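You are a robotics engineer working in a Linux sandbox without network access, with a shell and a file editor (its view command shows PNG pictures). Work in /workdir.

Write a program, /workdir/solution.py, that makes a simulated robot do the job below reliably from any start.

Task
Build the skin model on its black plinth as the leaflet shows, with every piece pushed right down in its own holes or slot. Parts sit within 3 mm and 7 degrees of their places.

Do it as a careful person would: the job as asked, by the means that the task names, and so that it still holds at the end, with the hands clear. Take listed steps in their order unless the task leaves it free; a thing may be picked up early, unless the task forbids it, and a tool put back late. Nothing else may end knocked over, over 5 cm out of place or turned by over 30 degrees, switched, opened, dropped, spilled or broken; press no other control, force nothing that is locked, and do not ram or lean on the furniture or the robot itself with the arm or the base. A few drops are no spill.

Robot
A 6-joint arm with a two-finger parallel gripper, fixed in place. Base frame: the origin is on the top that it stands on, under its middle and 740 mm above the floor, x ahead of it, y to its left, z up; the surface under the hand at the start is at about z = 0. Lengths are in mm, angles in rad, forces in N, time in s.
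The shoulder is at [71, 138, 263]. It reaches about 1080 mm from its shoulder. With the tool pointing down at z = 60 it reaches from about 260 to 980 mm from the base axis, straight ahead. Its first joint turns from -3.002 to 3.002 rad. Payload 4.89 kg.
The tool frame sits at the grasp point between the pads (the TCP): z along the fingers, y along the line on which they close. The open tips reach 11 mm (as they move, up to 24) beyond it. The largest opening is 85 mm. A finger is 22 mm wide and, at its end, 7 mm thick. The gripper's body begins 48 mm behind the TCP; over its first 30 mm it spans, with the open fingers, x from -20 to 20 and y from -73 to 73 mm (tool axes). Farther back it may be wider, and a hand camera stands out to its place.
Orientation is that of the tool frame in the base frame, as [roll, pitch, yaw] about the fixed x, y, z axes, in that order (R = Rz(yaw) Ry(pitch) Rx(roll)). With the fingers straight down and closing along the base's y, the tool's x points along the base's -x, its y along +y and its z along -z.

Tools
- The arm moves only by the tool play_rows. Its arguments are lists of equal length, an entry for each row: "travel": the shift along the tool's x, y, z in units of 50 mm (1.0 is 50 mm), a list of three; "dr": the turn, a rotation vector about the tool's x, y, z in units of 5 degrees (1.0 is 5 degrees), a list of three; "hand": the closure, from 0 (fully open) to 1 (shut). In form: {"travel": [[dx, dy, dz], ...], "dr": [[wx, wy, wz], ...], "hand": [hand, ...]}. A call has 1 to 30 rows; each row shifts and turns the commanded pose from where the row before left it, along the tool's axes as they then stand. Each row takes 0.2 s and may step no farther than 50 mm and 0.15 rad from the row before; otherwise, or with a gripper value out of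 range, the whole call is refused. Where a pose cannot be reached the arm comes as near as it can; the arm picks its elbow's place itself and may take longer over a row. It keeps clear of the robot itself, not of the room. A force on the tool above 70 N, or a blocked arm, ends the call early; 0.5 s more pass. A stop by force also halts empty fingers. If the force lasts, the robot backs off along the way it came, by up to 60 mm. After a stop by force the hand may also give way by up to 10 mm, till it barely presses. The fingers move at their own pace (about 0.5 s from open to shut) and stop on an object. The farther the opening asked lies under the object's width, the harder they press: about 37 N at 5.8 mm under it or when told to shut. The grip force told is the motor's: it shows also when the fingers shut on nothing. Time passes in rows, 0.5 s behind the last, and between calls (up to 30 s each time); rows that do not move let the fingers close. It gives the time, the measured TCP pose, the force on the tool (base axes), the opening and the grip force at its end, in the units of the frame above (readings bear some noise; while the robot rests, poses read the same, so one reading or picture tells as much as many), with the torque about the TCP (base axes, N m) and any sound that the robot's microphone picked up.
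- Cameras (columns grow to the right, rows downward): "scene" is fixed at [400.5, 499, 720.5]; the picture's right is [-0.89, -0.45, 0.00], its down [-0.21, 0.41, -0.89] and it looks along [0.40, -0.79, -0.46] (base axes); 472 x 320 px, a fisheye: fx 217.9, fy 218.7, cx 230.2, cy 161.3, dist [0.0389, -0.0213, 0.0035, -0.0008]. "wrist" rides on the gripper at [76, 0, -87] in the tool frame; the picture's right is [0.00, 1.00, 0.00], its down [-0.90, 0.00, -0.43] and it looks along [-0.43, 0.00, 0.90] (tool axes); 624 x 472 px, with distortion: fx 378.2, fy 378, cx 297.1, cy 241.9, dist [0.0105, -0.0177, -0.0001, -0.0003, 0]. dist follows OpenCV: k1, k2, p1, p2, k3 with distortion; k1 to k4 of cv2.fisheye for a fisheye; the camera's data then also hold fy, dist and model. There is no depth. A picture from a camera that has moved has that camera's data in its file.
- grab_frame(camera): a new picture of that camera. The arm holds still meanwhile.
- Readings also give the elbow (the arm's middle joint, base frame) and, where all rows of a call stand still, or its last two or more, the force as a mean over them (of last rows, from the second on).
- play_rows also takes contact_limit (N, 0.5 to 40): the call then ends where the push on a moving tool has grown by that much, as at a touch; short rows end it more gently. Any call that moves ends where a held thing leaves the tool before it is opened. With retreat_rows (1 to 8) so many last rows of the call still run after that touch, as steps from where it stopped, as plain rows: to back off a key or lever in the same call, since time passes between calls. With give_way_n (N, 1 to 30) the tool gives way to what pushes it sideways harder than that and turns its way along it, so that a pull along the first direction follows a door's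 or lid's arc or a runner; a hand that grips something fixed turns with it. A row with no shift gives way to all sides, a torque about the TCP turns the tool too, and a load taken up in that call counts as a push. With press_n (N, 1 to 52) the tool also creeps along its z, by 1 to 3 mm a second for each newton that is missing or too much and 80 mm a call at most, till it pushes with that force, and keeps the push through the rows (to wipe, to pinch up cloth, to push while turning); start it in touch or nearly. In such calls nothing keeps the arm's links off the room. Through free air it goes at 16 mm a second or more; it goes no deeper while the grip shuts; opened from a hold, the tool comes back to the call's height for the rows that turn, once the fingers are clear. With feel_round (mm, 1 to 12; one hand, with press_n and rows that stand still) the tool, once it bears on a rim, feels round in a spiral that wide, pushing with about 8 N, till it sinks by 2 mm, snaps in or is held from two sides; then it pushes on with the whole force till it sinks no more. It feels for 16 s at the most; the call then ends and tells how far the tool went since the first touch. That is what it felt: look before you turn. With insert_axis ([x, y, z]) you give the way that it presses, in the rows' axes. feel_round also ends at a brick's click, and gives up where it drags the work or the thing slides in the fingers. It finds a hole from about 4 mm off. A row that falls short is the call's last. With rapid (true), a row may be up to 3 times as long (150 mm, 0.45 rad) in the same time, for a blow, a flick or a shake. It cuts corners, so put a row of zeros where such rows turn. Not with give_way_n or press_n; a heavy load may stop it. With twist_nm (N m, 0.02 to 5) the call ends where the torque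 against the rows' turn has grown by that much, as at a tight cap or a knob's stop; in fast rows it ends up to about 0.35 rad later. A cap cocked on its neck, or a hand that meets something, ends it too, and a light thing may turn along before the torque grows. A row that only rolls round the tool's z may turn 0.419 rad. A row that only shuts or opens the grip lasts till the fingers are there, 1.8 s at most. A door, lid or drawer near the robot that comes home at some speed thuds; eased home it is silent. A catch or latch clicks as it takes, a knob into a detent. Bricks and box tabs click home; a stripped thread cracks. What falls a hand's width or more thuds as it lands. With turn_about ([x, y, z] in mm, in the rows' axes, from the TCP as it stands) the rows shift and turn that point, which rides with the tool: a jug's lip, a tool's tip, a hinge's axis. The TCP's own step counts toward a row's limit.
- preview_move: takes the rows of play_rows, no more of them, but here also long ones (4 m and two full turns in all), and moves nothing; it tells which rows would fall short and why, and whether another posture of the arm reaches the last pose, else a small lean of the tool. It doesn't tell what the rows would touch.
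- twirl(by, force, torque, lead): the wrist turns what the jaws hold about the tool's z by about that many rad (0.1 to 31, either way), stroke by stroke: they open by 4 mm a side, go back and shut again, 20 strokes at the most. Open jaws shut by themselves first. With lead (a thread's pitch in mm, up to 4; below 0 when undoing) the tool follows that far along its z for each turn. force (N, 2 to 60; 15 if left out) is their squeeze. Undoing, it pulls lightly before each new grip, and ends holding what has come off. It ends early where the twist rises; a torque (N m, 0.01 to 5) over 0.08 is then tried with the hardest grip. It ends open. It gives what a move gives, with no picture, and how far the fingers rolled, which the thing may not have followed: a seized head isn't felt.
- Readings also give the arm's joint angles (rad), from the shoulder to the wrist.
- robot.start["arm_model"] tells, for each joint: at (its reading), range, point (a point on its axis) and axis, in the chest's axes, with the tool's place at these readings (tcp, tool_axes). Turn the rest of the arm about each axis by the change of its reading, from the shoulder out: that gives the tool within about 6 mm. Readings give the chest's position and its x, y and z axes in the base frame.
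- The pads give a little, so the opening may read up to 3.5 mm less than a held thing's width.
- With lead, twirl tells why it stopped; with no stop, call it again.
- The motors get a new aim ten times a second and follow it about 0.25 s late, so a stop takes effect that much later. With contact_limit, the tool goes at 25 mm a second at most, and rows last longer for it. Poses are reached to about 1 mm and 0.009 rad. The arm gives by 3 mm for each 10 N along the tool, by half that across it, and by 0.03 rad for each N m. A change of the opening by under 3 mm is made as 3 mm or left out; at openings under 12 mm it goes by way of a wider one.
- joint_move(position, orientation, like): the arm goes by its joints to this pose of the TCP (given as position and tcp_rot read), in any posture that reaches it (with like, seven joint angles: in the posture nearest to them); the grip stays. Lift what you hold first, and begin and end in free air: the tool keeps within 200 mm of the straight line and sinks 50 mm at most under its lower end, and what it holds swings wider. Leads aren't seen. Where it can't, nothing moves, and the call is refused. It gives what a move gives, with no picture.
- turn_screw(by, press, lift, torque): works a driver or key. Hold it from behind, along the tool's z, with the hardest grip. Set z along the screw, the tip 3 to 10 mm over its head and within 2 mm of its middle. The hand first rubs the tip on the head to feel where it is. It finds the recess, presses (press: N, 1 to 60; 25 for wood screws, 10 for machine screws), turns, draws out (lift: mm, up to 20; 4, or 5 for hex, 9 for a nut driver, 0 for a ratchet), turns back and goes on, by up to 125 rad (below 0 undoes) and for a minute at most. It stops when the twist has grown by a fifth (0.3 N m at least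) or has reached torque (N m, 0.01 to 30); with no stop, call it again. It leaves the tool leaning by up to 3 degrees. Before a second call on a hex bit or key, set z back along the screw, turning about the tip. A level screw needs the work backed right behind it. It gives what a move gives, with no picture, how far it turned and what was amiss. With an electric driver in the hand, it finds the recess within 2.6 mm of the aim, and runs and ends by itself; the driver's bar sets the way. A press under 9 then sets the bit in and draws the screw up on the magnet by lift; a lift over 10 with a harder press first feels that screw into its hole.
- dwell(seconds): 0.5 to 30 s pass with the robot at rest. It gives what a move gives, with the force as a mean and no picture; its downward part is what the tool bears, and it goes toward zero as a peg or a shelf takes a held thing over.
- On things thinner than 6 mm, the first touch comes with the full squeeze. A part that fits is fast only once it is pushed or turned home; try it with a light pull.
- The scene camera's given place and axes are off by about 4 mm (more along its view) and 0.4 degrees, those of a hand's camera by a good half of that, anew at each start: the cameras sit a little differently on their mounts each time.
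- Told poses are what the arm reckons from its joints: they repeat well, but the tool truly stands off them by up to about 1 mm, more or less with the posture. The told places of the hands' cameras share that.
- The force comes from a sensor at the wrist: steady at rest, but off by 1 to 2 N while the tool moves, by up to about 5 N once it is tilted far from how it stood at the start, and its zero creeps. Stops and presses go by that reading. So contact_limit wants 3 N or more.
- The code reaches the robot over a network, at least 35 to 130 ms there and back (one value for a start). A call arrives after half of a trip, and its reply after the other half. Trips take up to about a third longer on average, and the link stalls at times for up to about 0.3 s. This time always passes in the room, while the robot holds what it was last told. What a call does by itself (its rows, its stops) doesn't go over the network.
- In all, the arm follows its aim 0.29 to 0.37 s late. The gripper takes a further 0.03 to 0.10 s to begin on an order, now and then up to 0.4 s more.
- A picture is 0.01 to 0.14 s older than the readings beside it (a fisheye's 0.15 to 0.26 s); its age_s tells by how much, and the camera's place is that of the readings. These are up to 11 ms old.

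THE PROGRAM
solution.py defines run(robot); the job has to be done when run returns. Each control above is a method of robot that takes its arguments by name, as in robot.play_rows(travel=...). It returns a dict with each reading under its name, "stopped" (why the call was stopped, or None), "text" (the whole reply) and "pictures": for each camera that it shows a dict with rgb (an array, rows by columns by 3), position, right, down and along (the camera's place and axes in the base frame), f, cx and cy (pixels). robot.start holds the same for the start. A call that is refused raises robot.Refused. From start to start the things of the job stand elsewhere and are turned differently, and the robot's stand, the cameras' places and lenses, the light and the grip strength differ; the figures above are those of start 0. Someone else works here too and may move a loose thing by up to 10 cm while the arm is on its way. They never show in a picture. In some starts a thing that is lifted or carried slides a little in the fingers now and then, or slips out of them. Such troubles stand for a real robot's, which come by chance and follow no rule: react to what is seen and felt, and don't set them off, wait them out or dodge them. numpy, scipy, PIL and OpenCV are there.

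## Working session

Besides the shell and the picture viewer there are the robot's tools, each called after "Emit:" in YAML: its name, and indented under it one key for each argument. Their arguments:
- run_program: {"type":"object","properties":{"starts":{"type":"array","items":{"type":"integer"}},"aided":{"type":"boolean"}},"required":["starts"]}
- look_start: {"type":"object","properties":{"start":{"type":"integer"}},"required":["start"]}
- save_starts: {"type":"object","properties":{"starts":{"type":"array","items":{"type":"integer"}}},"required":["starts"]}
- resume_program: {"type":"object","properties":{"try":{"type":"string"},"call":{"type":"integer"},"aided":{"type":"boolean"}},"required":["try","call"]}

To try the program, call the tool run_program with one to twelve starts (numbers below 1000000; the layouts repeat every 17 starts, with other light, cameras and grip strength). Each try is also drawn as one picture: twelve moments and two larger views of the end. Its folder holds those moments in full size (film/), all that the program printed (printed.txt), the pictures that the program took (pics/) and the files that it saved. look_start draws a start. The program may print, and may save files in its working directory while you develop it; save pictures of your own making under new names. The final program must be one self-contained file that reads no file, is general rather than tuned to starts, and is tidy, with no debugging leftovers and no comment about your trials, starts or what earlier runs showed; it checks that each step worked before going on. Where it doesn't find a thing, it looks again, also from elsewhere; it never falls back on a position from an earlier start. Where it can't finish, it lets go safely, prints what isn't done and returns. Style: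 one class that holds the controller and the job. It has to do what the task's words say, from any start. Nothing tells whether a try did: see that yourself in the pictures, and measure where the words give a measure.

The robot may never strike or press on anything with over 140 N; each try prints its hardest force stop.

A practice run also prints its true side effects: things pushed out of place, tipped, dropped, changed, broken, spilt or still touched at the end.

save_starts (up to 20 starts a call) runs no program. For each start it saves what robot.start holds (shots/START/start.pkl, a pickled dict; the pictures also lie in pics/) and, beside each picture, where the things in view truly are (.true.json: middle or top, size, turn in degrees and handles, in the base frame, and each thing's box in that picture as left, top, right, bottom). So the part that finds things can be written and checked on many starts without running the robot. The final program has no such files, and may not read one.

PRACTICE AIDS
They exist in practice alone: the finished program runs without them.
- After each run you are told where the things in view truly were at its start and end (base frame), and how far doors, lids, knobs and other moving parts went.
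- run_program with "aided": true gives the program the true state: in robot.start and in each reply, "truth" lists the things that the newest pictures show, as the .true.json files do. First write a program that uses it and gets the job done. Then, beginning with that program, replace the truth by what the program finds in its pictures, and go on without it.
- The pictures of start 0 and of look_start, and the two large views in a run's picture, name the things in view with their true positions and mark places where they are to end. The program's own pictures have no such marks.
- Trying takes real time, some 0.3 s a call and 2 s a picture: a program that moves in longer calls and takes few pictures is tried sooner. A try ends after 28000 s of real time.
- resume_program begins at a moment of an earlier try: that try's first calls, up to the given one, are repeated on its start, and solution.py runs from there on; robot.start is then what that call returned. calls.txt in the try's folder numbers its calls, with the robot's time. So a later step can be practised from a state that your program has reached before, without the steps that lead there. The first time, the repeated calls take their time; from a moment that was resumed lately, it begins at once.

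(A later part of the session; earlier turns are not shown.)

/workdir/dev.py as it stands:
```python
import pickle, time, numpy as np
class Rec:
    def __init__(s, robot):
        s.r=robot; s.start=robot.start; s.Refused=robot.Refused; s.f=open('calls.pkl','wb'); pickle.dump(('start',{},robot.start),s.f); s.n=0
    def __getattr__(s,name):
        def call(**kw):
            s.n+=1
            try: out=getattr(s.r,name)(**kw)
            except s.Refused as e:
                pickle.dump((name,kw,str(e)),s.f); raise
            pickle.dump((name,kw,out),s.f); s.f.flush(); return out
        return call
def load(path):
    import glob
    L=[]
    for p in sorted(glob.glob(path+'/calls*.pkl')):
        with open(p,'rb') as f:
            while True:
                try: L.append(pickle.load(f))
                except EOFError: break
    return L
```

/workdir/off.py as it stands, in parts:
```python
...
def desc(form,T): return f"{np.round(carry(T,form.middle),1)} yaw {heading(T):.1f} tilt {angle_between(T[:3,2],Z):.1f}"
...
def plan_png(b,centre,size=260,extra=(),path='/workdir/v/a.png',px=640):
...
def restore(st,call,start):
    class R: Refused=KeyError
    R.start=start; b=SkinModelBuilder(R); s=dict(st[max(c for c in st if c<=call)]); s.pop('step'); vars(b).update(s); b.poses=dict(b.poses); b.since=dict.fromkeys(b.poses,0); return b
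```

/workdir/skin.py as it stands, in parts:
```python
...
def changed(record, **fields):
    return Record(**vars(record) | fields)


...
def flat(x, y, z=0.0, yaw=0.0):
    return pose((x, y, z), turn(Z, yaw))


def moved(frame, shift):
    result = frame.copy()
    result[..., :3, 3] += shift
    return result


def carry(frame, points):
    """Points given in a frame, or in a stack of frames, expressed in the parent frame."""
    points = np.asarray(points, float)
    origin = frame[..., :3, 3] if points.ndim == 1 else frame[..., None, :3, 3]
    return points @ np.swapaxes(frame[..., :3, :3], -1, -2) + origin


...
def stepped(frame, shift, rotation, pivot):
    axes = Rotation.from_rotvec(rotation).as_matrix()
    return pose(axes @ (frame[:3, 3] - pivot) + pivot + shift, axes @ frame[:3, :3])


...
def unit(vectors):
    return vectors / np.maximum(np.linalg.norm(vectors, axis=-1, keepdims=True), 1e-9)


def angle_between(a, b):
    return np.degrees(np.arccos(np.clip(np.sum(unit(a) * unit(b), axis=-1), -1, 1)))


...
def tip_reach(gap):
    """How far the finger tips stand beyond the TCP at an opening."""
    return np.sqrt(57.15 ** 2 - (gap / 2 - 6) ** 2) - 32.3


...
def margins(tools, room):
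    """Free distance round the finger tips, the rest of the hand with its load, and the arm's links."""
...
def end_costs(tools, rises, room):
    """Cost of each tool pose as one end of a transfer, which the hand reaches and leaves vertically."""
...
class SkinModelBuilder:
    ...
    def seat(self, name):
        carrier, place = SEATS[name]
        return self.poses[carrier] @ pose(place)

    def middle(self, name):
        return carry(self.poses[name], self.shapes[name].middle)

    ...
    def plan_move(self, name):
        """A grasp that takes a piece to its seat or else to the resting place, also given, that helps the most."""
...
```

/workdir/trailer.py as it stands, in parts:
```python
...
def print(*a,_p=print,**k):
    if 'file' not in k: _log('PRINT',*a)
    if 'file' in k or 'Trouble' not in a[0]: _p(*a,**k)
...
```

```bash
cd /workdir && cat mkdev.sh lg.sh ov.sh hookdrop.py off.py && ls runs | tail -20 && cat ed.py && ls
```

```text
cd /workdir; cat src/[a-z]_*.py > skin.py; cat skin.py trailer.py > solution.py; python3 -c "import solution" ; wc -l skin.py
# lg.sh run from to
awk -v a=$2 -v b=$3 '{n=substr($1,2)+0} n>=a && n<=b' runs/$1/dev.txt | sed -E 's/foot\(tool\).*m\[([0-9.]+)\] n\[[ 0-9]+\] m\[([0-9.]+)\] n\[[ 0-9]+\]/ k\1 s\2/; s/ +/ /g; s/the force on the tool//; s/ t=[0-9.]+ real.*//' | cut -c1-${4:-175}
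# ov.sh run : troubles, run-length coded
grep -h "INJECT\|PRINT\|FAILED\|LOOKUP\|Traceback" runs/$1/dev.txt | grep -v slipped | sed -E 's/PRINT Trouble: //; s/INJECT (.*) [0-9]+ [0-9]+ \[.*, ([0-9]+)\.[0-9]+\]/DROP \1 z\2/; s/ the / /' | awk '{c=$1; $1=""; if($0==p){n++}else{ if(p!="") printf "%s%s%s; ", pc,p,(n>1?" x" n:""); p=$0; pc=c; n=1}} END{printf "%s%s\n",pc,p}' | cut -c1-${2:-1500}
rng=np.random.default_rng(int(abs(b.tool[0,3])*10)); todo=[n for n in SEATS if rng.random()<(PL if n in LAYERS else PS)]; _log('DROPS',todo)
rec=b.robot; arm=[False]; lu=_B.line_up
class P:
    Refused=rec.Refused
    def grab_frame(s,**k): return rec.grab_frame(**k)
    def play_rows(s,**k):
        n=len(k['hand'])
        if arm[0] and b.held and n>8:
            arm[0]=False; i=int(rng.integers(3,n-1)); h=max(0,1-(b.held.gap+14)/85); todo.remove(b.held.name)
            rec.play_rows(travel=k['travel'][:i+2],dr=k['dr'][:i+2],hand=k['hand'][:i]+[h]*2)
            rec.play_rows(travel=[[0,0,0]]*2,dr=[[0,0,0]]*2,hand=[h]*2)
            out=dict(rec.play_rows(travel=[[0,0,0]]*2,dr=[[0,0,0]]*2,hand=[1]*2)); out['stopped']='injected'; _log('INJECT',b.held.name,i,n,out['position']); return out
        return rec.play_rows(**k)
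b.robot=P()
def line_up(d):
    arm[0]=b.held.name in todo
    try: return lu(b,d)
    finally: arm[0]=False
b.line_up=line_up
def assemble():
    for name in SEATS:
        try:
            for _ in range(10):
                if name not in b.built and not b.held and name not in bad: b.attempt(b.advance,name)
        except LookupError as e: _log('LOOKUP',e)
        if name not in b.built:
            _log('FAILED',name); bad.append(name)
            if name in LAYERS or b.held: raise RuntimeError('stop')
bad=[]; b.assemble=assemble
b.build()
from skin import *
import pickle,time
from PIL import Image
np.set_printoptions(suppress=True,linewidth=200,precision=2)
def tool_of(l): return pose(l['position'],Rotation.from_euler('xyz',l['tcp_rot']).as_matrix())
def views_of(run,mount=np.eye(4)):
    log=pickle.load(open(f'/workdir/runs/{run}/log.pkl','rb'))
    return [make_view(l['pic'],tool_of(l['last']),l['last']['finger_gap'],mount) for l in log],log
def draw(view,items,scale=2,crop=None,size=110,blockers=()):
    im=cv2.resize((255*rgb_of(view)**0.75).astype(np.uint8),None,fx=scale,fy=scale,interpolation=cv2.INTER_CUBIC)
    e=cv2.resize(open_map(view),None,fx=scale,fy=scale); im[(e>.2)&(e<.8)]=(0,120,255)
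    for form,T in items:
        P,n,k=edge_points(view,form,T,list(blockers))
        if len(P)<1: continue
        uv=project(view,P); off,ok=edge_offsets(view,form,uv,n,k,2)
        for u,o,g in zip(uv,off,ok): cv2.circle(im,tuple(np.round((u+.5)*scale-.5).astype(int).tolist()),1,(255,255,255) if g and abs(o)<1.4 else (255,0,255),-1)
    if crop is not None:
        c=(project(view,np.array(crop,float))*scale).astype(int); s=size*scale//2
        im=np.pad(im,((2*s,2*s),(2*s,2*s),(0,0))); c=np.clip(c,-s,[624*scale+s,472*scale+s])+2*s; im=im[c[1]-s:c[1]+s,c[0]-s:c[0]+s]
    return im[::-1,::-1]
def sheet(L,cols,name='/workdir/v/a.png'):
    L=list(L)
    while len(L)%cols: L.append(L[0]*0)
    Image.fromarray(np.vstack([np.hstack(L[i:i+cols]) for i in range(0,len(L),cols)])).save(name)
def desc(form,T): return f"{np.round(carry(T,form.middle),1)} yaw {heading(T):.1f} tilt {angle_between(T[:3,2],Z):.1f}"
import json
def truth_of(s):
    out=[]
    for c in ('scene','wrist'):
        T=json.load(open(f'/workdir/shots/{s}/pics/000_{c}.true.json'))
        T=T if isinstance(T,list) else T['things']
        out+=[t for t in T if not any(o['name']==t['name'] and np.allclose(o['centre'],t['centre'],atol=3) for o in out)]
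    return out
import dev
def run_views(run):
    L=dev.load('/workdir/runs/'+run); st=pickle.load(open(f'/workdir/runs/{run}/state.pkl','rb')); V=[]; last=L[0][2]
    for i,(n,kw,o) in enumerate(L):
        if n=='grab_frame':
            if kw['camera']=='wrist':
                v=make_view(o['pictures']['wrist'],tool_of(last),last['finger_gap'],st['mount']); v.call=i; v.truth=o.get('truth'); V.append(v)
        elif isinstance(o,dict) and 'position' in o: last=o
    return V,st,L
TN={'skin model plinth':'plinth','skin model leaflet':'leaflet','model artery':'artery','model vein':'vein','model mole':'mole','model oil gland':'oil gland','model sweat gland':'sweat gland','model nerve ending':'nerve ending','epidermis name tab':'epidermis tab','dermis name tab':'dermis tab','fat name tab':'fat tab'}
def latest_truth(L,upto=None):
    T={}
    for n,kw,o in L[:upto]:
        if isinstance(o,dict) and o.get('truth') and n in('start','grab_frame'):
            hairs=[t for t in o['truth'] if t['name']=='model hair']
            for t in o['truth']:
                if t['name']!='model hair': T[TN.get(t['name'],t['name'])]=t
            if len(hairs)==3 or 'hairs' not in T: T['hairs']=hairs
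    return T
def builder(run,upto=None):
    V,st,L=run_views(run)
    class R: start=L[0][2]
    b=SkinModelBuilder(R); b.views=[v for v in V if upto is None or v.call<=upto]; b.mount=st['mount']; b.poses=st['poses']; b.since={n:0 for n in b.poses}; b.built=st['built']
    return b,L
def stater(run,start=None):
    st=pickle.load(open(f'/workdir/runs/{run}/state.pkl','rb')); s=int(run.split('start')[1])%17
    class R: start=pickle.load(open(f'/workdir/shots/{s}/start.pkl','rb')); Refused=KeyError
    b=SkinModelBuilder(R); b.mount=st['mount']; b.poses=st['poses']; b.since={n:0 for n in b.poses}; b.built=st['built']
    return b
def plan_png(b,centre,size=260,extra=(),path='/workdir/v/a.png',px=640):
    im=np.full((px,px,3),255,np.uint8); k=px/size
    S=[(s,(0,0,0)) for s in b.solids()]+[(s,(255,0,0)) for s in extra]
    for s,c in S:
        P=skin(s,6)[:,:2]-centre[:2]; uv=np.c_[px/2-P[:,1]*k,px/2-P[:,0]*k].astype(np.int32)
        cv2.polylines(im,[cv2.convexHull(uv)],True,c,1)
    for n in b.poses:
        p=b.middle(n)[:2]-centre[:2]; cv2.putText(im,n[:8],(int(px/2-p[1]*k),int(px/2-p[0]*k)),0,.4,(0,0,255))
    if path: Image.fromarray(im).save(path)
    return im
def crop(v,p,mm,px=300,gam=.75):
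    p=np.array(p,float); c=project(v,p); k=v.focal[0]/((p-v.camera[:3,3])@v.camera[:3,2]); s=px/(mm*k)
    up=project(v,p+5*Z)-c; a=np.degrees(np.arctan2(up[0],-up[1]))
    M=cv2.getRotationMatrix2D(tuple(c.tolist()),a,s); M[:,2]+=px/2-c
    return cv2.warpAffine((255*rgb_of(v)**gam).astype(np.uint8),M,(px,px),flags=cv2.INTER_CUBIC),M
def rgb_of(v): return smooth(v)
def overlay(v,p,mm,form,T,blockers=(),px=300):
    im,M=crop(v,p,mm,px); P,n,k=edge_points(v,form,T,list(blockers))
    if len(P):
        uv=project(v,P); off,ok=edge_offsets(v,form,uv,n,k,2)
        for u,o,g in zip(uv,off,ok): cv2.circle(im,tuple(np.round(M@np.r_[u,1]).astype(int).tolist()),1,(255,255,255) if g and abs(o)<1.4 else (255,0,255),-1)
    return im
def frames(run):
    """(call, view, state) for each picture, with the state at the last attempt before it"""
    L=dev.load('/workdir/runs/'+run); st=pickle.load(open(f'/workdir/runs/{run}/states.pkl','rb')); last=L[0][2]; out=[]
    mount=st[max(st)]['mount']
    for i,(n,kw,o) in enumerate(L):
        if n=='grab_frame':
            v=make_view(o['pictures']['wrist'],tool_of(last),last['finger_gap'],mount); v.call=i; v.truth=o.get('truth'); v.number=len(out); out.append(v)
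        elif isinstance(o,dict) and 'position' in o: last=o
    return out,st,L[0][2]
def restore(st,call,start):
    class R: Refused=KeyError
    R.start=start; b=SkinModelBuilder(R); s=dict(st[max(c for c in st if c<=call)]); s.pop('step'); vars(b).update(s); b.poses=dict(b.poses); b.since=dict.fromkeys(b.poses,0); return b
020_start44
020_start45
020_start49
020_start50
023_start45
023_start50
023_start54
023_start56
023_start59
023_start61
023_start69
023_start72
023_start96
024_start45
024_start50
024_start56
024_start59
024_start61
024_start69
024_start72
def rep(path,a,b,n=1):
    s=open('/workdir/src/'+path).read(); assert s.count(a)>=1,(path,a); assert n!=1 or s.count(a)==1,('many',path,a); open('/workdir/src/'+path,'w').write(s.replace(a,b))
def block(path,start,end,new):
    s=open('/workdir/src/'+path).read(); i=s.index(start); j=s.index(end,i+len(start)) if end else len(s); open('/workdir/src/'+path,'w').write(s[:i]+new+s[j:])
__pycache__
c1.py
cal3.npy
cases.pkl
cmp.py
dev.py
ed.py
explore.py
h1.py
holds.pkl
hook.py
hookdrop.py
lay.py
lg.sh
m1.py
m2.py
m3.py
m4.py
m5.py
m6.py
mk.py
mkdev.sh
mkhook.py
mkres.py
mont.py
o36.txt
o45a.txt
o45b.txt
o46a.txt
o50.txt
off.py
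ov.sh
p20.py
p21.py
p22.py
p23.py
p24.py
p25.py
pics
runs
shots
skin.py
sol_013.py
solution.py
src
src_019
start0
t1.py
t10.py
t11.py
t12.py
t13.py
t14.py
t15.py
t16.py
t17.py
t18.py
t19.py
t2.py
t20.py
t21.py
t22.py
t23.py
t24.py
t25.py
t26.py
t27.py
t28.py
t29.py
t3.py
t30.py
t31.py
t32.py
t33.py
t34.py
t35.py
t36.py
t37.py
t38.py
t39.py
t4.py
t40.py
t41.py
t42.py
t43.py
t44.py
t45.py
t46.py
t47.py
t48.py
t49.py
t5.py
t50.py
t51.py
t52.py
t53.py
t54.py
t6.py
t7.py
t8.py
t9.py
trailer.py
v
vis0.py
```

View /workdir/start0/pics/000_scene.png

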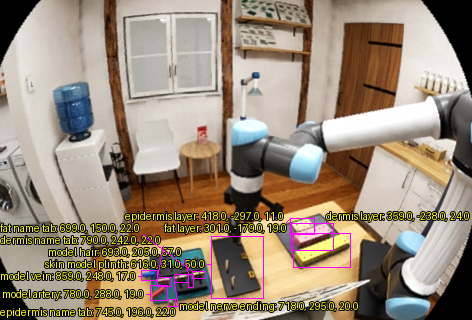

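```bash
cd /workdir && cat trailer.py && sh ov.sh 024_start72 && sh ov.sh 024_start45 && sh ov.sh 024_start59 && sh ov.sh 024_start56
```

```text
# ======== DEV
import pickle as _pk, time as _tm, traceback as _tb
np.set_printoptions(suppress=True,linewidth=200,precision=2)
_TT={}; _LOG=None; _T0=_tm.time(); _B=SkinModelBuilder; _R=[None]; _N0=[0]; _ST={}; _HOOK=[None]
def _log(*a):
    print(f"[{getattr(_R[0],'n',0)}]",*a,file=_LOG,flush=True)
def _d(T,form=None):
    p=T[:3,3] if form is None else carry(T,form.middle)
    return f"{np.round(p,1)} yaw {heading(T):.1f} tilt {angle_between(T[:3,2],Z):.1f}"
def _e(A,B):
    D=inverse(A)@B; return f"d{np.round(D[:3,3],2)} r{np.round(np.degrees(twist(np.eye(4),D)),2)}"
class _Rec:
    def __init__(s, robot):
        s.r=robot; s.start=robot.start; s.Refused=robot.Refused; s.k=0; s.f=open('calls00.pkl','wb'); _pk.dump(('start',{},robot.start),s.f); s.n=_N0[0]; s.last=robot.start; s.truth=None
    def __getattr__(s,name):
        def call(**kw):
            s.n+=1; t=_tm.time()
            if s.f.tell()>25e6: s.k+=1; s.f=open(f'calls{s.k:02d}.pkl','wb')
            try: out=getattr(s.r,name)(**kw)
            except s.Refused as e:
                _pk.dump((name,kw,str(e)),s.f); raise
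            _pk.dump((name,kw,out),s.f); s.f.flush(); _TT[name]=_TT.get(name,0)+_tm.time()-t
            if name=='grab_frame': s.truth=out.get('truth')
            if name=='play_rows':
                prev=s.last; s.last=out
                if 'short' in out['text'] or 'near as' in out['text']: _log('   TEXT',[l[:200] for l in out['text'].split('\n') if 'short' in l or 'near as' in l])
                if out['stopped'] or 'press_n' in kw: _log('   rows',{k:v for k,v in kw.items() if k not in('travel','dr','hand','insert_axis')},'z',out['position'][2],'F',out['contact_force'],'gap',out['finger_gap'],'|',(out['stopped'] or '')[11:50],np.round(np.array(out['position'])-prev['position'],1))
            return out
        return call
def _wrap(name,fmt):
    f=getattr(_B,name,None)
    if f is None: return
    def g(self,*a,**k):
        before=dict(self.poses); held=self.held and Record(**vars(self.held)); t=_tm.time()
        out=f(self,*a,**k)
        try:
            m=fmt(self,a,out,before,held)
            if m is not None: _log(name,m,f'({_tm.time()-t:.0f}s)' if _tm.time()-t>3 else '')
        except Exception as e: _log(name,'fmt',repr(e))
        return out
    setattr(_B,name,g)
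_fit=fit; _last=[]
def fit(*a,**k):
    r=_fit(*a,**k); _last.append(r); del _last[:-12]; return r
def _m(k=1): return ' '.join(f"m{np.round(r.matches,2)} n{np.array(r.counts,int)}" for r in _last[-k:])
_wrap('search',lambda s,a,o,b,h:f"{a[0]} {o} {_d(s.poses[a[0]],s.shapes[a[0]]) if o else ''} best {max([r.match for r in _last[-6:]],default=0):.2f}")
_wrap('calibrate',lambda s,a,o,b,h:_e(np.eye(4),s.mount))
_wrap('confirm',lambda s,a,o,b,h:f"{a[0]} {o} v{len(s.views)-1} {_d(s.poses[a[0]],s.shapes[a[0]])} {_e(b[a[0]],s.poses[a[0]])} {_m()}")
_wrap('check_hold',lambda s,a,o,b,h:f"{h.name} {_te(h.name,s.shapes[h.name],s.tool@h.pose)} -> {_te(h.name,s.shapes[h.name],s.tool@s.held.pose)} v{len(s.views)-1} gap {s.gap} k {_last[-11 if s.shapes[h.name].kind=='vessel' else -3].match:.2f} s {max(r.match for r in _last[-2:]):.2f}")
_wrap('settle',lambda s,a,o,b,h:f"{np.round(s.tool[:3,3]-a[0][:3,3],2)} {np.round(np.degrees(twist(a[0],s.tool)),2)}")
_wrap('weigh',lambda s,a,o,b,h:f"{o:.2f} over {o-h.pull:.2f}" if h else None)
_wrap('read_print',lambda s,a,o,b,h:_e(b[a[0]],s.poses[a[0]]))
_wrap('lower',lambda s,a,o,b,h:f"left {o:.1f} F {s.force}")
_wrap('grasp',lambda s,a,o,b,h:f"{a[0]} gap {s.gap} lean {angle_between(s.tool[:3,2],-Z):.0f} cost {a[1].cost:.1f} tool {_d(a[1].pick)}")
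_wrap('release',lambda s,a,o,b,h:f"{h.name} {_e(s.seat(h.name)@h.spin,s.poses[h.name])}")
def _tr(name,near):
    ts=[t for t in (_R[0].truth or []) if name.split()[-1] in t['name'] and (name.split()[-1] in('hair','ending','mole','vein','artery') or name.split()[0]==[w for w in t['name'].split() if w!='model'][0])]
    return min(ts,key=lambda t:np.linalg.norm(t['centre']-near)) if ts else None
def _te(name,form,T):
    m=carry(T,form.middle); t=_tr(name,m)
    return '' if t is None else f"ERR {np.round(m-t['centre'],1)} tilt {angle_between(T[:3,2],Z):.0f}/{t['tilt']}"
_wrap('height_over_seat',lambda s,a,o,b,h:None if np.linalg.norm((b[a[0]]-s.seat(a[0]))[:2,3])>60 else f"{a[0]} {o:.1f} v{len(s.views)-1} m {[round(r.match,2) for r in _last[-3:]]} n {_last[-2].seen:.0f} mid {np.round(carry(inverse(s.seat(a[0]))@s.poses[a[0]],s.shapes[a[0]].middle)-s.shapes[a[0]].middle,1)} {_te(a[0],s.shapes[a[0]],s.poses[a[0]])} t={_R[0].last['time_s']} real {_tm.time()-_T0:.0f}")
_wrap('leaflet_aside',lambda s,a,o,b,h:f"span {np.round(s.span(s.poses['leaflet']),2)} {None if o is None else _e(s.poses['leaflet'],o)}")
def print(*a,_p=print,**k):
    if 'file' not in k: _log('PRINT',*a)
    if 'file' in k or 'Trouble' not in a[0]: _p(*a,**k)
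_att=_B.attempt
def _attempt(self,step,*a):
    if not self.held:
        _ST[_R[0].n]=dict(step=step.__name__+' '+' '.join(x for x in a if isinstance(x,str)),poses=dict(self.poses),mount=self.mount,built=list(self.built),lost=dict(self.lost),closure=self.closure,leaflet_home=self.leaflet_home); _pk.dump(_ST,open('states.pkl','wb'))
    return _att(self,step,*a)
_B.attempt=_attempt
def run(robot):
    global _LOG
    _LOG=open('dev.txt','w'); _R[0]=_Rec(robot); b=_B(_R[0])
    try: (_HOOK[0] or _B.build)(b)
    except Exception: _log(_tb.format_exc()); print(_tb.format_exc()[-400:])
    _log('END real',round(_tm.time()-_T0),'cpu',round(_tm.process_time()),{k:round(v) for k,v in _TT.items()},'robot',_R[0].last['time_s'],_tm.strftime('%H:%M:%S'))
    import resource; _log('RSS',resource.getrusage(0).ru_maxrss//1000)
    _pk.dump(dict(poses=b.poses,mount=b.mount,built=b.built),open('state.pkl','wb'))
    return b
[76] DROP fat layer z151; [95] fat layer does not lie as it seemed to. x9; [151] FAILED fat layer; [151] stop.; [154] PRINT Not done: fat layer, dermis layer, epidermis layer, artery, vein, mole, oil gland, nerve ending, sweat gland, first hair, second hair, third hair, epidermis tab, dermis tab, fat tab.
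[97] DROP dermis layer z189; [344] DROP nerve ending z190; [432] DROP first hair z245; [595] LOOKUP first hair is nowhere to be seen; [595] FAILED first hair; [602] second hair does not lie as it seemed to. x10; [665] FAILED second hair; [684] DROP third hair z258; [855] DROP fat tab z191; [899] FAILED first hair; [899] FAILED second hair; [902] PRINT Not done: first hair, second hair.
[78] DROP fat layer z363; [135] DROP dermis layer z228; [205] DROP epidermis layer z176; [288] DROP artery z190; [411] DROP mole z190; [494] DROP oil gland z141; [555] LOOKUP oil gland is nowhere to be seen; [555] FAILED oil gland; [663] DROP second hair z241; [780] DROP dermis tab z203; [899] FAILED dermis tab; [935] FAILED oil gland; [935] FAILED dermis tab; [938] PRINT Not done: oil gland, dermis tab.
[63] DROP fat layer z187; [119] DROP dermis layer z196; [189] DROP epidermis layer z177; [252] DROP artery z185; [418] DROP oil gland z206; [550] DROP sweat gland z190; [607] DROP first hair z234; [777] LOOKUP first hair is nowhere to be seen; [777] FAILED first hair; [926] DROP fat tab z83; [1097] fat tab does not lie as it seemed to.; [1143] FAILED fat tab; [1149] FAILED first hair; [1153] FAILED fat tab; [1156] PRINT Not done: first hair, fat tab.
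```

```bash
cd /workdir && sh lg.sh 024_start59 780 899 | head -90; cat t53.py
```

```text
[780] INJECT dermis tab 24 30 [603.8, 105.4, 203.3]
[780] PRINT Trouble: the dermis tab slipped out of the fingers.
[787] search dermis tab True [596.4 139. 6.2] yaw -96.6 tilt 103.2 best 0.85 
[791] confirm dermis tab True v194 [596.5 138.8 6. ] yaw -96.7 tilt 103.1 d[ 0.33 -0.23 0. ] r[-0.02 -0.45 -1.52] m[0.81 0.74 0.85 0.9 ] n[69 67 50 54] 
[794] lower left 0.3 F [-0.7 0.9 1.1] 
[795] rows {'press_n': 6} z 26.7 F [-0.3, 1.4, 3.8] gap 0.0 | [ 25.9 -15. -5. ]
[802] confirm dermis tab False v196 [622.4 123.8 6. ] yaw -96.7 tilt 103.1 d[-0. 0. 0.] r[-0. -0. 0.] m[0.34 0.23] n[73 70] 
[809] search dermis tab True [607.1 135.9 3. ] yaw -97.8 tilt 90.0 best 0.85 
[813] confirm dermis tab True v201 [607.2 135.8 2.5] yaw -97.7 tilt 90.0 d[ 0.03 -0.46 -0.18] r[0.01 0.13 1.35] m[0.82 0.93 0.8 0.91] n[74 70 53 51] 
[816] rows {'contact_limit': 3.5} z 31.9 F [-0.1, 0.7, 2.0] gap 0.0 | row 7:  changed by [ 0.4 -0.1 -20.9]
[816] lower left 6.6 F [-0.1 0.7 2. ] 
[817] rows {'press_n': 6} z 31.9 F [-1.9, 2.2, 6.9] gap 0.0 | [ 30.9 -31.3 0. ]
[824] confirm dermis tab True v203 [637.7 104.5 3.2] yaw -97.7 tilt 90.0 d[-0.32 0.67 1.41] r[-0. -0.02 -3.18] m[0.83 0.93] n[72 71] 
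[828] rows {'contact_limit': 3.5} z 29.8 F [-0.3, 0.1, 1.7] gap 0.0 | row 8:  changed by [ 0.5 0.1 -21.4]
[828] lower left 7.0 F [-0.3 0.1 1.7] 
[829] rows {'press_n': 6} z 29.8 F [-1.3, 1.5, 6.0] gap 0.0 | [ 10.6 -10.3 0. ]
[836] confirm dermis tab True v205 [648.8 94.2 2.7] yaw -97.2 tilt 90.0 d[-0.47 -0.51 -0.4 ] r[-0. 0.49 -0.87] m[0.91 0.87] n[72 70] 
[840] rows {'contact_limit': 3.5} z 30.0 F [-0.3, 0.4, 1.2] gap 0.0 | row 7:  changed by [ 0.6 0. -20.1]
[840] lower left 7.5 F [-0.3 0.4 1.2] 
[841] rows {'press_n': 6} z 29.7 F [-1.1, 2.1, 5.2] gap 0.0 | [ 6.5 -12.2 -0.3]
[848] confirm dermis tab True v207 [657.7 81. 2.1] yaw -97.6 tilt 90.0 d[ 0.14 -0.61 -1.44] r[ 0. -0.34 0.79] m[0.86 0.8 ] n[71 71] 
[851] rows {'contact_limit': 3.5} z 29.8 F [0.1, 0.8, 2.0] gap 0.0 | row 7:  changed by [ 0.2 0.1 -19.5]
[851] lower left 8.1 F [0.1 0.8 2. ] 
[852] rows {'press_n': 6} z 29.7 F [-1.9, 1.7, 6.4] gap 0.0 | [ 10.4 -10.7 -0.1]
[859] confirm dermis tab True v209 [668. 70.1 2. ] yaw -97.5 tilt 85.6 d[ 0.24 -1.44 0.3 ] r[-4.42 0.12 -0.09] m[0.83 0.79] n[72 71] 
[862] rows {'contact_limit': 3.5} z 29.6 F [0.1, 0.1, 2.3] gap 0.0 | row 7:  changed by [ 0.5 -0.1 -20.3]
[862] lower left 6.6 F [0.1 0.1 2.3] 
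[863] rows {'press_n': 6} z 29.8 F [-1.5, 1.7, 6.2] gap 0.0 | [ 9.9 -9.7 0.2]
[870] confirm dermis tab True v211 [678.9 59.7 2.5] yaw -97.6 tilt 90.0 d[-0.12 1.86 -0.18] r[ 4.42 -0.14 -0.29] m[0.83 0.78] n[72 71] 
[873] rows {'contact_limit': 3.5} z 29.8 F [-0.4, 0.2, 1.9] gap 0.0 | row 8:  changed by [ 0.1 -0.1 -20.6]
[873] lower left 7.7 F [-0.4 0.2 1.9] 
[874] rows {'press_n': 6} z 29.8 F [0.5, -1.3, 5.3] gap 0.0 | [-9.6 9.9 0. ]
[881] confirm dermis tab True v213 [668.6 70.4 2.1] yaw -97.7 tilt 84.9 d[-0.19 -2.02 -0.24] r[-5.11 -0.04 0.02] m[0.83 0.8 ] n[72 71] 
[884] rows {'contact_limit': 3.5} z 29.7 F [-0.3, 0.3, 2.7] gap 0.0 | row 7:  changed by [ 0.5 0.3 -20.8]
[884] lower left 6.5 F [-0.3 0.3 2.7] 
[885] rows {'press_n': 6} z 29.7 F [-1.1, 1.7, 6.0] gap 0.0 | [ 10.2 -10.4 0. ]
[892] confirm dermis tab True v215 [679.5 59.4 1.9] yaw -97.9 tilt 90.0 d[ 0.47 1.46 -0.26] r[ 5.11 -0.28 0.55] m[0.84 0.81] n[72 71] 
[895] rows {'contact_limit': 3.5} z 29.9 F [-0.3, -0.1, 2.0] gap 0.0 | row 7:  changed by [ 0.2 0. -19.6]
[895] lower left 8.3 F [-0.3 -0.1 2. ] 
[896] rows {'press_n': 6} z 29.9 F [-0.8, 2.0, 5.9] gap 0.0 | [ 8.1 -13. 0. ]
[899] FAILED dermis tab
from off import *
import sys
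rng=np.random.default_rng(int(sys.argv[1]))
for run in sys.argv[2:]:
    st=pickle.load(open(f'runs/{run}/states.pkl','rb')); s0=dev.load('runs/'+run)[0][2]
    for n in ('second hair','dermis tab','fat tab'):
        k=min(k for k,s in st.items() if s['step']=='advance '+n); res=[]
        for i in range(6):
            b=restore(st,k,s0); form=b.shapes[n]
            while True:
                u=rng.uniform(0.1,.9); p=b.middle(n)*(1-u)+b.seat(n)[:3,3]*u+rng.normal(0,60,3); axes=turn(Z,rng.uniform(0,360))@turn(X,90)
                T=pose(-axes@form.middle*(1,1,0)+p*(1,1,0)-(form.points@axes.T)[:,2].min()*Z,axes)
                if clearance(carry(T,form.points),0,b.solids(n)).min()>0.5: break
            b.poses[n]=T; t=time.time(); plan,rest=b.plan_move(n)
            res.append(f"gap{clearance(carry(T,form.points),0,b.solids(n)).min():.0f}:"+('none' if plan is None else f"{'rest' if rest is not None else 'seat'} {plan.cost:.0f} w{plan.width:.0f} l{angle_between((T@plan.pick)[:3,2],-Z):.0f}")+f" {time.time()-t:.0f}s")
        print(run[9:],n,' | '.join(res),flush=True)
```

```bash
cd /workdir && sh lg.sh 024_start56 926 1143 150 | grep -v "settle\|rows\|weigh" | head -90
```

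```text
[926] INJECT fat tab 17 20 [309.1, -405.1, 83.8]
[926] PRINT Trouble: the fat tab slipped out of the fingers.
[933] search fat tab True [ 339.9 -403.4 27.3] yaw 71.3 tilt 107.3 best 0.88 
[937] confirm fat tab True v233 [ 339.6 -403.1 26.6] yaw 71.1 tilt 106.8 d[ 0.14 -0.95 -0.18] r[-0.5 -0.12 0.22] m[0.73 0.73 0.9 0.66] n[82 62 53 35] 
[937] confirm plinth True v233 [ 405.8 -433.8 48.6] yaw -170.2 tilt 0.0 d[-0.27 0.44 -0.11] r[-0. 0.04 -0.09] m[0.85 0.68] n[115 141] 
[937] height_over_seat fat tab inf v233 m [np.float64(0.81), np.float64(0.75), np.float64(0.76)] n 256 mid [-30. 3.5 -8.4] ERR [-0.4 -0.1 -0.4] tilt 1
[940] lower left 2.0 F [ 0.3 -2.3 1.2] (8s)
[948] confirm fat tab False v235 [ 339.6 -358.1 26.6] yaw 71.1 tilt 106.8 d[-0. 0. 0.] r[-0. 0. 0.] m[0.04 0.04] n[93 83] 
[955] search fat tab True [ 341.8 -405.1 22. ] yaw 71.5 tilt 90.0 best 0.90 
[959] confirm fat tab True v240 [ 341.9 -405.2 21.3] yaw 72.2 tilt 90.0 d[-0.27 -0.65 0.05] r[ 0.01 0.67 -3.17] m[0.6 0.81 0.88 0.9 ] n[83 67 37 46] 
[959] confirm plinth True v240 [ 405.6 -433.6 48.7] yaw -170.0 tilt 0.0 d[ 0.12 -0.22 0.13] r[ 0. -0.01 0.11] m[0.83 0.72] n[133 159] 
[959] height_over_seat fat tab inf v240 m [np.float64(0.75), np.float64(0.76), np.float64(0.77)] n 294 mid [-32.1 6. -13.9] ERR [-0.1 -0.2 0.3] tilt 9
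[962] lower left 6.2 F [ 0.6 -0.9 0.7] (4s)
[970] confirm fat tab False v242 [ 341.9 -355.2 21.3] yaw 72.2 tilt 90.0 d[0. 0. 0.] r[ 0. 0. -0.] m[0.26 0.65] n[88 86] 
[977] search fat tab True [ 340.2 -362. 11.6] yaw 64.8 tilt 77.3 best 0.94 
[981] confirm fat tab True v247 [ 340.4 -361.9 11.4] yaw 64.4 tilt 76.3 d[ 0.36 -0.44 0.03] r[-0.94 -0.42 0.32] m[0.95 0.89 0.99 0.92] n[82 94 45 45] 
[981] height_over_seat fat tab inf v247 m [np.float64(0.43), np.float64(0.91), np.float64(0.93)] n 176 mid [-38.1 -36.9 -23.8] ERR [ 0.4 0.1 -0.6] til
[984] confirm fat tab True v248 [ 340.2 -361.9 11.4] yaw 64.2 tilt 76.4 d[ 0.03 0.09 -0.14] r[ 0.22 -0.29 0.29] m[0.93 0.95 0.91 0.99] n[112 82 94 45]
[987] lower left -0.6 F [ 2. -0.9 0.9] 
[988] grasp fat tab gap 46.1 lean 23 cost 8.8 tool [ 0. 21.9 30.9] yaw 90.0 tilt 100.0 (10s)
[994] check_hold fat tab ERR [-1. 0. -0.9] tilt 90/90 -> ERR [-1. 0. -0.9] tilt 90/90 v249 gap 46.1 k 0.87 s 0.87 
[997] lower left 3.5 F [-0.8 -1.2 1.1] 
[999] release fat tab d[-65.69 319.81 -10.96] r[47.96 95.12 95.3 ] 
[1003] confirm fat tab True v251 [ 417.7 -721.1 9.1] yaw -42.9 tilt 100.3 d[ 0.25 5.98 -0.65] r[10.32 0.44 -1.88] m[0.6 0.62] n[73 71] 
[1006] confirm fat tab True v252 [ 417.5 -721.2 9.3] yaw -43.4 tilt 101.7 d[-0.05 0.64 0.2 ] r[ 1.41 -0.23 1.56] m[0.74 0.47 0.61] n[111 72 72] 
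[1010] lower left -0.2 F [-0.9 -1.6 0.2] 
[1011] grasp fat tab gap 46.1 lean 12 cost 8.3 tool [ 0. 19.3 22. ] yaw 90.0 tilt 90.0 (12s)
[1018] check_hold fat tab ERR [-1. -0.6 2.3] tilt 90/78 -> ERR [-1. -0.6 2.3] tilt 90/78 v253 gap 46.1 k 0.97 s 0.81 
[1021] lower left 9.5 F [ 0.2 -1.6 0.9] 
[1023] release fat tab d[-36.99 340.77 -4.96] r[ 82.55 -41.83 -41.8 ] 
[1027] confirm fat tab True v255 [ 416.3 -722.1 11.5] yaw 135.3 tilt 98.2 d[ 0.04 1.73 -1.06] r[ 8.41 -0.97 1.48] m[0.45 0.63] n[89 93] 
[1030] confirm fat tab True v256 [ 416.3 -722.1 11.8] yaw 136.2 tilt 103.5 d[-0.17 1.98 0.1 ] r[ 5.33 0.63 -1.54] m[0.88 0.61 0.75] n[110 94 85] 
[1033] lower left -0.1 F [ 1. -1.7 0.9] 
[1034] grasp fat tab gap 46.1 lean 14 cost 5.5 tool [ 0. 19.3 27. ] yaw 90.0 tilt 90.0 (12s)
[1040] check_hold fat tab ERR [-1.7 -1.6 4.8] tilt 91/77 -> ERR [-1.7 -1.6 4.8] tilt 91/77 v257 gap 46.1 k 0.85 s 0.98 
[1043] lower left 12.0 F [ 0.2 -1.2 0. ] 
[1045] release fat tab d[-36.18 340.7 -2.39] r[ 82.63 -42.18 -41.83] 
[1049] confirm fat tab True v259 [ 416.5 -721.3 11.6] yaw 135.4 tilt 101.2 d[-0.1 0.19 0.42] r[11.21 -0.64 0.38] m[0.52 0.63] n[88 92] 
[1052] confirm fat tab True v260 [ 416.6 -721.4 11.6] yaw 135.8 tilt 102.5 d[-0.19 0.4 0.08] r[ 1.31 0.31 -0.17] m[0.89 0.63 0.81] n[109 94 84] 
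[1058] lower left 0.6 F [ 1.4 -1.9 0.9] 
[1059] grasp fat tab gap 46.1 lean 13 cost 5.6 tool [ 0. 19.3 22. ] yaw 90.0 tilt 90.0 (14s)
[1060] PRINT Trouble: the fat tab slipped out of the fingers.
[1067] search fat tab False best 0.41 
[1072] search fat tab False best 0.32 
[1078] search fat tab False best 0.43 
[1084] search fat tab False best 0.45 
[1090] search fat tab True [ 409.1 -718.9 8.4] yaw 140.4 tilt 84.8 best 0.92 
[1094] confirm fat tab True v277 [ 408.7 -718.5 8.5] yaw 140.2 tilt 87.0 d[0.62 0.75 0.06] r[ 2.23 -0.29 1.34] m[0.78 0.68 0. 0.83] n[70 64 0 27] 
[1097] confirm fat tab True v278 [ 409.5 -717.5 6.1] yaw 142.1 tilt 98.6 d[-0.6 1.29 1.58] r[11.7 1.61 -5.94] m[0.93] n[101] 
[1097] PRINT Trouble: the fat tab does not lie as it seemed to.
[1101] confirm fat tab True v280 [ 409.4 -717.9 8.1] yaw 141.8 tilt 100.0 d[ 0.1 2.31 -0.73] r[ 1.41 -0.54 -1.49] m[0.85 0.73 0.85] n[ 71 72 110] 
[1105] confirm fat tab True v281 [ 409.3 -718. 8.4] yaw 141.7 tilt 100.8 d[ 0.03 0.57 -0.14] r[ 0.85 -0.11 -0.01] m[0.87 0.84 0.73 0.85] n[110 110 72 
[1110] lower left -0.4 F [ 0.8 -1.8 0.3] 
[1111] grasp fat tab gap 46.1 lean 11 cost 8.5 tool [ 0. 19.3 22. ] yaw 90.0 tilt 90.0 (15s)
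[1117] check_hold fat tab ERR [-0.9 0. 0.9] tilt 90/79 -> ERR [-0.9 0. 0.9] tilt 90/79 v282 gap 46.1 k 0.98 s 0.86 
[1119] lower left 8.4 F [ 0.2 -1.7 0.9] 
[1121] release fat tab d[-36.95 340.62 -6.07] r[ 82.62 -41.71 -41.66] 
[1125] confirm fat tab True v284 [ 416.9 -721.8 7.1] yaw 136.0 tilt 90.0 d[-0.43 -4.09 -0.67] r[ 0.17 -0.51 1.7 ] m[0.67 0.93] n[88 92] 
[1128] confirm fat tab True v285 [ 416.8 -722. 6.5] yaw 136.8 tilt 90.0 d[-0.34 -0.6 -0.21] r[ 0.01 0.8 -1.31] m[0.88 0.96 0.71] n[109 92 88] 
[1131] lower left -0.3 F [ 0.8 -1.4 0.6] 
[1132] grasp fat tab gap 46.1 lean 10 cost 7.0 tool [ 0. 21.9 30.9] yaw 90.0 tilt 100.0 (12s)
[1139] check_hold fat tab ERR [ 0.2 0.4 -0.1] tilt 90/90 -> ERR [ 0.2 0.4 -0.1] tilt 90/90 v286 gap 46.1 k 0.90 s 0.89 
[1141] lower left 4.1 F [-1.4 -1.3 0.4] 
[1143] release fat tab d[-65.24 319.64 -10.38] r[47.87 94.92 95.12] 
[1143] FAILED fat tab
```

```bash
cd /workdir && cat > t55.py <<'E'
from off import *
st=pickle.load(open('runs/024_start59/states.pkl','rb')); s0=dev.load('runs/024_start59')[0][2]
n='dermis tab'
b=restore(st,880,s0); form=b.shapes[n]; T0=b.poses[n]; print(desc(form,T0), len(b.grasps[n].tools))
g=b.grasps[n]
for z in (2,2.5,3,3.5,4,5):
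    T=stepped(T0,0,unit(np.cross(T0[:3,2],Z))*np.radians(angle_between(T0[:3,2],Z)-90),carry(T0,form.middle)); T=moved(T,(z-carry(T,form.middle)[2])*Z)
    b.poses[n]=T; t=time.time(); plan,rest=b.plan_move(n)
    room=changed(b.room(n),gap=52)
    tools=np.vstack([T@g.tools,T@flat(0,0,0,180)@g.tools]); c=end_costs(tools,(0,20,60),room); W=np.r_[g.widths,g.widths]
    print(z,'none' if plan is None else f"{'rest' if rest is not None else 'seat'} {plan.cost:.0f} w{plan.width:.0f} l{angle_between((T@plan.pick)[:3,2],-Z):.0f}", 'feasible leans',sorted(set(np.round(angle_between(tools[np.isfinite(c)&(W==46),:3,2],-Z)).astype(int).tolist())),round(time.time()-t))
tools=np.vstack([b.seat(n)@g.tools,b.seat(n)@flat(0,0,0,180)@g.tools]); 
for d in (0,3,6):
    c=end_costs(moved(tools,d*Z),(0,6,37),room); print(d,sorted(set(np.round(angle_between(tools[np.isfinite(c)&(W==46),:3,2],-Z)).astype(int).tolist())))
for k in range(len(g.tools)):
    if g.widths[k]==46: print((int(round(np.degrees(np.arctan2(g.tools[k][1,2],-g.tools[k][2,2])))),np.round(g.tools[k][1:3,3]+g.tools[k][1:3,2]*tip_reach(46)).tolist(),round(g.costs[k],1)),end=' ') if k%7==0 else None
E
python3 t55.py
```

```text
[668.3  70.3   2.5] yaw -97.6 tilt 90.0 283
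2 none feasible leans [] 1
2.5 none feasible leans [] 1
3 none feasible leans [] 1
3.5 none feasible leans [] 1
4 none feasible leans [] 1
5 none feasible leans [] 1
0 [0, 10, 20, 30, 40]
3 [0, 10, 20, 30, 40]
6 [0, 10, 20, 30, 40]
(90, [0.0, 32.0], np.float64(13.9)) (90, [6.0, 27.0], np.float64(1.8)) (80, [-1.0, 22.0], np.float64(8.6)) (80, [10.0, 30.0], np.float64(1.9)) (70, [3.0, 26.0], np.float64(2.0)) (70, [7.0, 19.0], np.float64(1.5)) (60, [3.0, 26.0], np.float64(1.9)) (60, [5.0, 18.0], np.float64(1.5)) (50, [6.0, 29.0], np.float64(2.2)) (50, [7.0, 21.0], np.float64(1.2)) (40, [-4.0, 24.0], np.float64(3.7)) (40, [10.0, 23.0], np.float64(1.7)) (30, [0.0, 27.0], np.float64(2.9)) (30, [-1.0, 19.0], np.float64(2.1)) (20, [5.0, 29.0], np.float64(3.0)) (20, [2.0, 21.0], np.float64(1.6)) (10, [-5.0, 29.0], np.float64(4.8)) (10, [6.0, 22.0], np.float64(2.0)) (0, [0.0, 30.0], np.float64(4.6)) (0, [-5.0, 24.0], np.float64(2.5)) (-10, [5.0, 29.0], np.float64(4.8)) (-10, [-1.0, 24.0], np.float64(2.0)) (-10, [-6.0, 19.0], np.float64(1.7)) (-20, [4.0, 22.0], np.float64(2.6)) (-20, [-3.0, 19.0], np.float64(1.3)) (-30, [-4.0, 30.0], np.float64(3.0)) (-30, [-0.0, 17.0], np.float64(1.6)) (-40, [0.0, 27.0], np.float64(2.9)) (-40, [-8.0, 26.0], np.float64(1.9)) (-50, [3.0, 23.0], np.float64(4.1)) (-50, [-5.0, 23.0], np.float64(1.5)) (-60, [2.0, 23.0], np.float64(5.4)) (-60, [-5.0, 24.0], np.float64(1.5)) (-70, [-2.0, 32.0], np.float64(4.5)) (-70, [-7.0, 19.0], np.float64(1.5)) (-80, [-3.0, 26.0], np.float64(2.3)) (-80, [-10.0, 30.0], np.float64(1.9)) (-90, [-6.0, 22.0], np.float64(2.0)) 
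```

```bash
cd /workdir && rm -f v/a.png && cat > t55.py <<'E'
from off import *
st=pickle.load(open('runs/024_start59/states.pkl','rb')); s0=dev.load('runs/024_start59')[0][2]
n='dermis tab'
b=restore(st,880,s0); form=b.shapes[n]; T=b.poses[n]
g=b.grasps[n]
room=changed(b.room(n),gap=52)
T=moved(T,(3-carry(T,form.middle)[2])*Z)
tools=np.vstack([T@g.tools,T@flat(0,0,0,180)@g.tools]); W=np.r_[g.widths,g.widths]
k=(angle_between(tools[:,:3,2],-Z)<55)&(W==46)
m=margins(tools[k],room); o=np.argsort(-m[0])[:40]
print(np.c_[angle_between(tools[k][:,:3,2],-Z),m.T][o].round(1).tolist())
plan_png(b,b.middle(n),400)
E
python3 t55.py
```

```text
[[0.2, 3.9, -9.8, 30.0], [0.2, 3.9, -8.3, 30.0], [0.2, 3.9, -5.4, 30.0], [10.0, 3.0, -24.6, 30.0], [40.0, 2.5, -35.2, -32.4], [10.0, 2.2, -21.8, 28.0], [20.0, 2.1, -16.5, 8.4], [10.0, 1.3, -17.5, 23.4], [30.0, 1.3, -37.3, -18.3], [30.0, 1.2, -37.3, -15.5], [0.2, 0.9, -12.8, 30.0], [0.2, 0.9, -10.8, 30.0], [0.2, 0.9, -7.4, 30.0], [50.0, 0.6, -33.4, -30.6], [20.0, 0.4, -18.3, 3.8], [40.0, 0.2, -37.5, -34.7], [10.0, 0.1, -24.7, 30.0], [50.0, -0.6, -35.6, -32.9], [40.0, -0.7, -38.5, -35.7], [20.0, -0.7, -19.3, 7.5], [10.0, -0.8, -22.2, 27.0], [30.0, -1.2, -38.5, -22.1], [20.0, -1.3, -20.0, -0.9], [30.0, -1.3, -39.8, -19.9], [30.0, -1.4, -39.9, -16.6], [10.0, -1.7, -18.0, 22.3], [40.0, -2.1, -39.8, -37.0], [0.2, -2.1, -15.7, 30.0], [0.2, -2.1, -13.0, 30.0], [0.2, -2.1, -8.9, 30.0], [20.0, -2.4, -21.1, 2.8], [50.0, -2.6, -37.9, -35.1], [10.0, -2.9, -24.7, 29.3], [40.0, -3.0, -40.7, -37.9], [50.0, -3.3, -30.3, -27.9], [20.0, -3.5, -22.1, 6.8], [10.0, -3.7, -22.6, 26.0], [30.0, -3.8, -39.6, -24.1], [40.0, -3.9, -41.7, -38.9], [30.0, -3.9, -39.6, -21.3]]
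```

View /workdir/v/a.png

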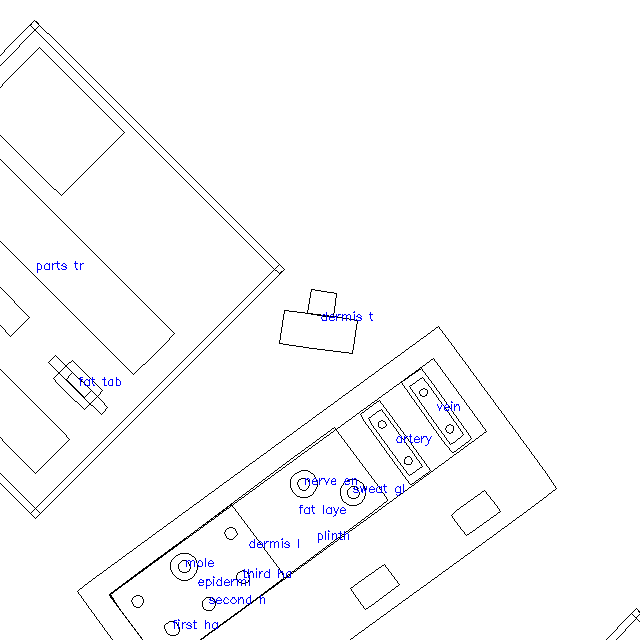

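```bash
cd /workdir && rm -f v/a.png && sh lg.sh 024_start56 607 640 170 | grep -v "settle\|rows\|weigh" | head -20; sh lg.sh 024_start45 432 470 170 | head; sh lg.sh 024_start45 595 612 170 | head; sh lg.sh 024_start45 684 720 170 | head -8;  sh lg.sh 024_start59 663 700 170 | head -8; grep -l "INJECT .*hair" runs/02[34]*/dev.txt; cat t54.py
```

```text
[607] INJECT first hair 20 24 [510.0, -418.8, 234.9]
[607] PRINT Trouble: the first hair slipped out of the fingers.
[614] search first hair True [ 603.6 -342.5 3.3] yaw -126.2 tilt 90.0 best 0.73 
[618] confirm first hair True v141 [ 602.2 -341.5 3.3] yaw -126.2 tilt 90.0 d[0.04 0.06 1.75] r[-0. -0.02 0. ] m[0.79 0.74 0.72 0.81] n[90 88 76 57] 
[621] confirm first hair True v142 [ 601.7 -341.1 2.9] yaw -126.2 tilt 90.0 d[-0.02 -0.4 0.64] r[0. 0.02 0. ] m[0.65 0.79 0.74 0.71] n[90 90 88 76] 
[625] lower left -0.2 F [ 0.2 0.8 -1.2] 
[626] grasp first hair gap 8.4 lean 30 cost 19.1 tool [ 0. 23.8 80.5] yaw -90.0 tilt 120.0 (11s)
[632] check_hold first hair ERR [-1. -0.8 -3.1] tilt 0/179 -> ERR [-1. -0.8 -3.1] tilt 0/179 v143 gap 8.0 k 0.16 s 0.34 
[632] confirm epidermis layer True v143 [ 485. -441.7 93.4] yaw -169.4 tilt 0.0 d[ 0.42 2.25 -1.89] r[ 0.22 0.06 -1.06] m[0.72] n[54] 
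[636] lower left 0.8 F [3.4 0.5 1.3] (8s)
[640] release first hair d[ 0.24 -0.85 -1.22] r[-0.3 -0.33 -0.18] (6s)
[432] INJECT first hair 3 14 [372.3, -236.5, 245.4]
[432] PRINT Trouble: the first hair slipped out of the fingers.
[439] search first hair False best 0.80 
[445] search first hair False best 0.86 
[451] search first hair False best 0.99 
[457] search first hair False best 0.98 
[463] search first hair False best 0.84 
[467] TEXT ["out of reach, approached as far as the arm can: row 2 (row 2: the arm would meet the robot's body; short by 6.0 mm and 0.14 rad)"]
[468] TEXT ["out of reach, approached as far as the arm can: row 1 (row 1: the arm would meet the robot's body; short by 3.0 mm and 0.07 rad)"]
[468] search first hair False best 0.47 
[595] search first hair False best 0.56 
[595] LOOKUP the first hair is nowhere to be seen
[595] FAILED first hair
[599] confirm second hair True v172 [ 344.5 -164.7 55.9] yaw 90.1 tilt 0.7 d[ 0.79 0.33 -0.11] r[ 0.03 -0.64 0. ] m[0.91 0.95 0. 0. 0.99] n[25 22 0 0 13] 
[602] confirm second hair False v173 [ 344.5 -164.7 55.9] yaw 90.1 tilt 0.7 d[ 0. -0. 0.] r[-0. 0. 0.] m[0.] n[0] 
[602] PRINT Trouble: the second hair does not lie as it seemed to.
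[606] confirm second hair True v175 [ 344.1 -164.7 57.3] yaw 90.1 tilt 0.5 d[-0.36 1.21 1.36] r[ 0.83 0.46 -0. ] m[0.93 0.98 0. 0. 0. ] n[18 17 0 0 0] 
[609] confirm second hair False v176 [ 344.1 -164.7 57.3] yaw 90.1 tilt 0.5 d[ 0. -0. 0.] r[0. 0. 0.] m[0.] n[0] 
[609] PRINT Trouble: the second hair does not lie as it seemed to.
[684] INJECT third hair 10 19 [458.0, -329.6, 258.7]
[684] PRINT Trouble: the third hair slipped out of the fingers.
[691] search third hair False best 0.60 
[697] search third hair False best 0.71 
[703] search third hair False best 0.94 
[709] search third hair False best 0.95 
[715] search third hair False best 0.93 
[720] TEXT ["out of reach, approached as far as the arm can: row 14 (row 14: the arm would meet the robot's body; short by 31.0 mm and 0.0 rad)"]
[663] INJECT second hair 9 16 [532.0, 166.6, 241.6]
[663] PRINT Trouble: the second hair slipped out of the fingers.
[670] search second hair True [602.8 136.4 3.9] yaw 64.3 tilt 90.0 best 0.93 
[674] confirm second hair True v170 [602.2 136.4 3.7] yaw 64.4 tilt 90.0 d[-0.36 -0.26 -0.55] r[-0. 0.04 0. ] m[0.97 0.88 0.91 0.96] n[88 90 81 75] 
[677] confirm second hair True v171 [601.7 136.5 3.3] yaw 64.3 tilt 90.0 d[ 0.01 -0.35 -0.54] r[ 0. -0.12 0. ] m[0.96 0.9 0.97 0.92] n[90 90 88 81] 
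[680] settle [ 0.13 0.45 -0.07] [ 0.01 -0.14 -0.14] 
[682] lower left 1.0 F [-2.1 1.1 1.7] 
[683] grasp second hair gap 7.9 lean 60 cost 17.6 tool [ 0. 18.3 91.8] yaw 90.0 tilt 150.0 (12s)
runs/024_start45/dev.txt
runs/024_start56/dev.txt
runs/024_start59/dev.txt
from off import *
out=[]
def tp(V,c0,key,near):
    for v in V:
        if v.call>c0:
            for t in v.truth:
                if key in t['name'] and np.linalg.norm(np.array(t['centre'])-near)<25: return t
for run,c0,p,mm in (('024_start56',607,(602,-341,4),150),('024_start45',432,(369,-319,4),150),('024_start50',552,(490,-386,28),110)):
    V,st,s0=frames(run); p=np.array(p,float)
    vs=[v for v in V if v.call>c0 and np.all(np.abs(project(v,p)-v.centre)<.9*v.centre)][:4]
    out+=[crop(v,p,mm,270)[0] for v in vs]; print(run,[v.call for v in vs],tp(V,c0,'hair' if mm==150 else 'tab',p))
sheet(out,4)
```

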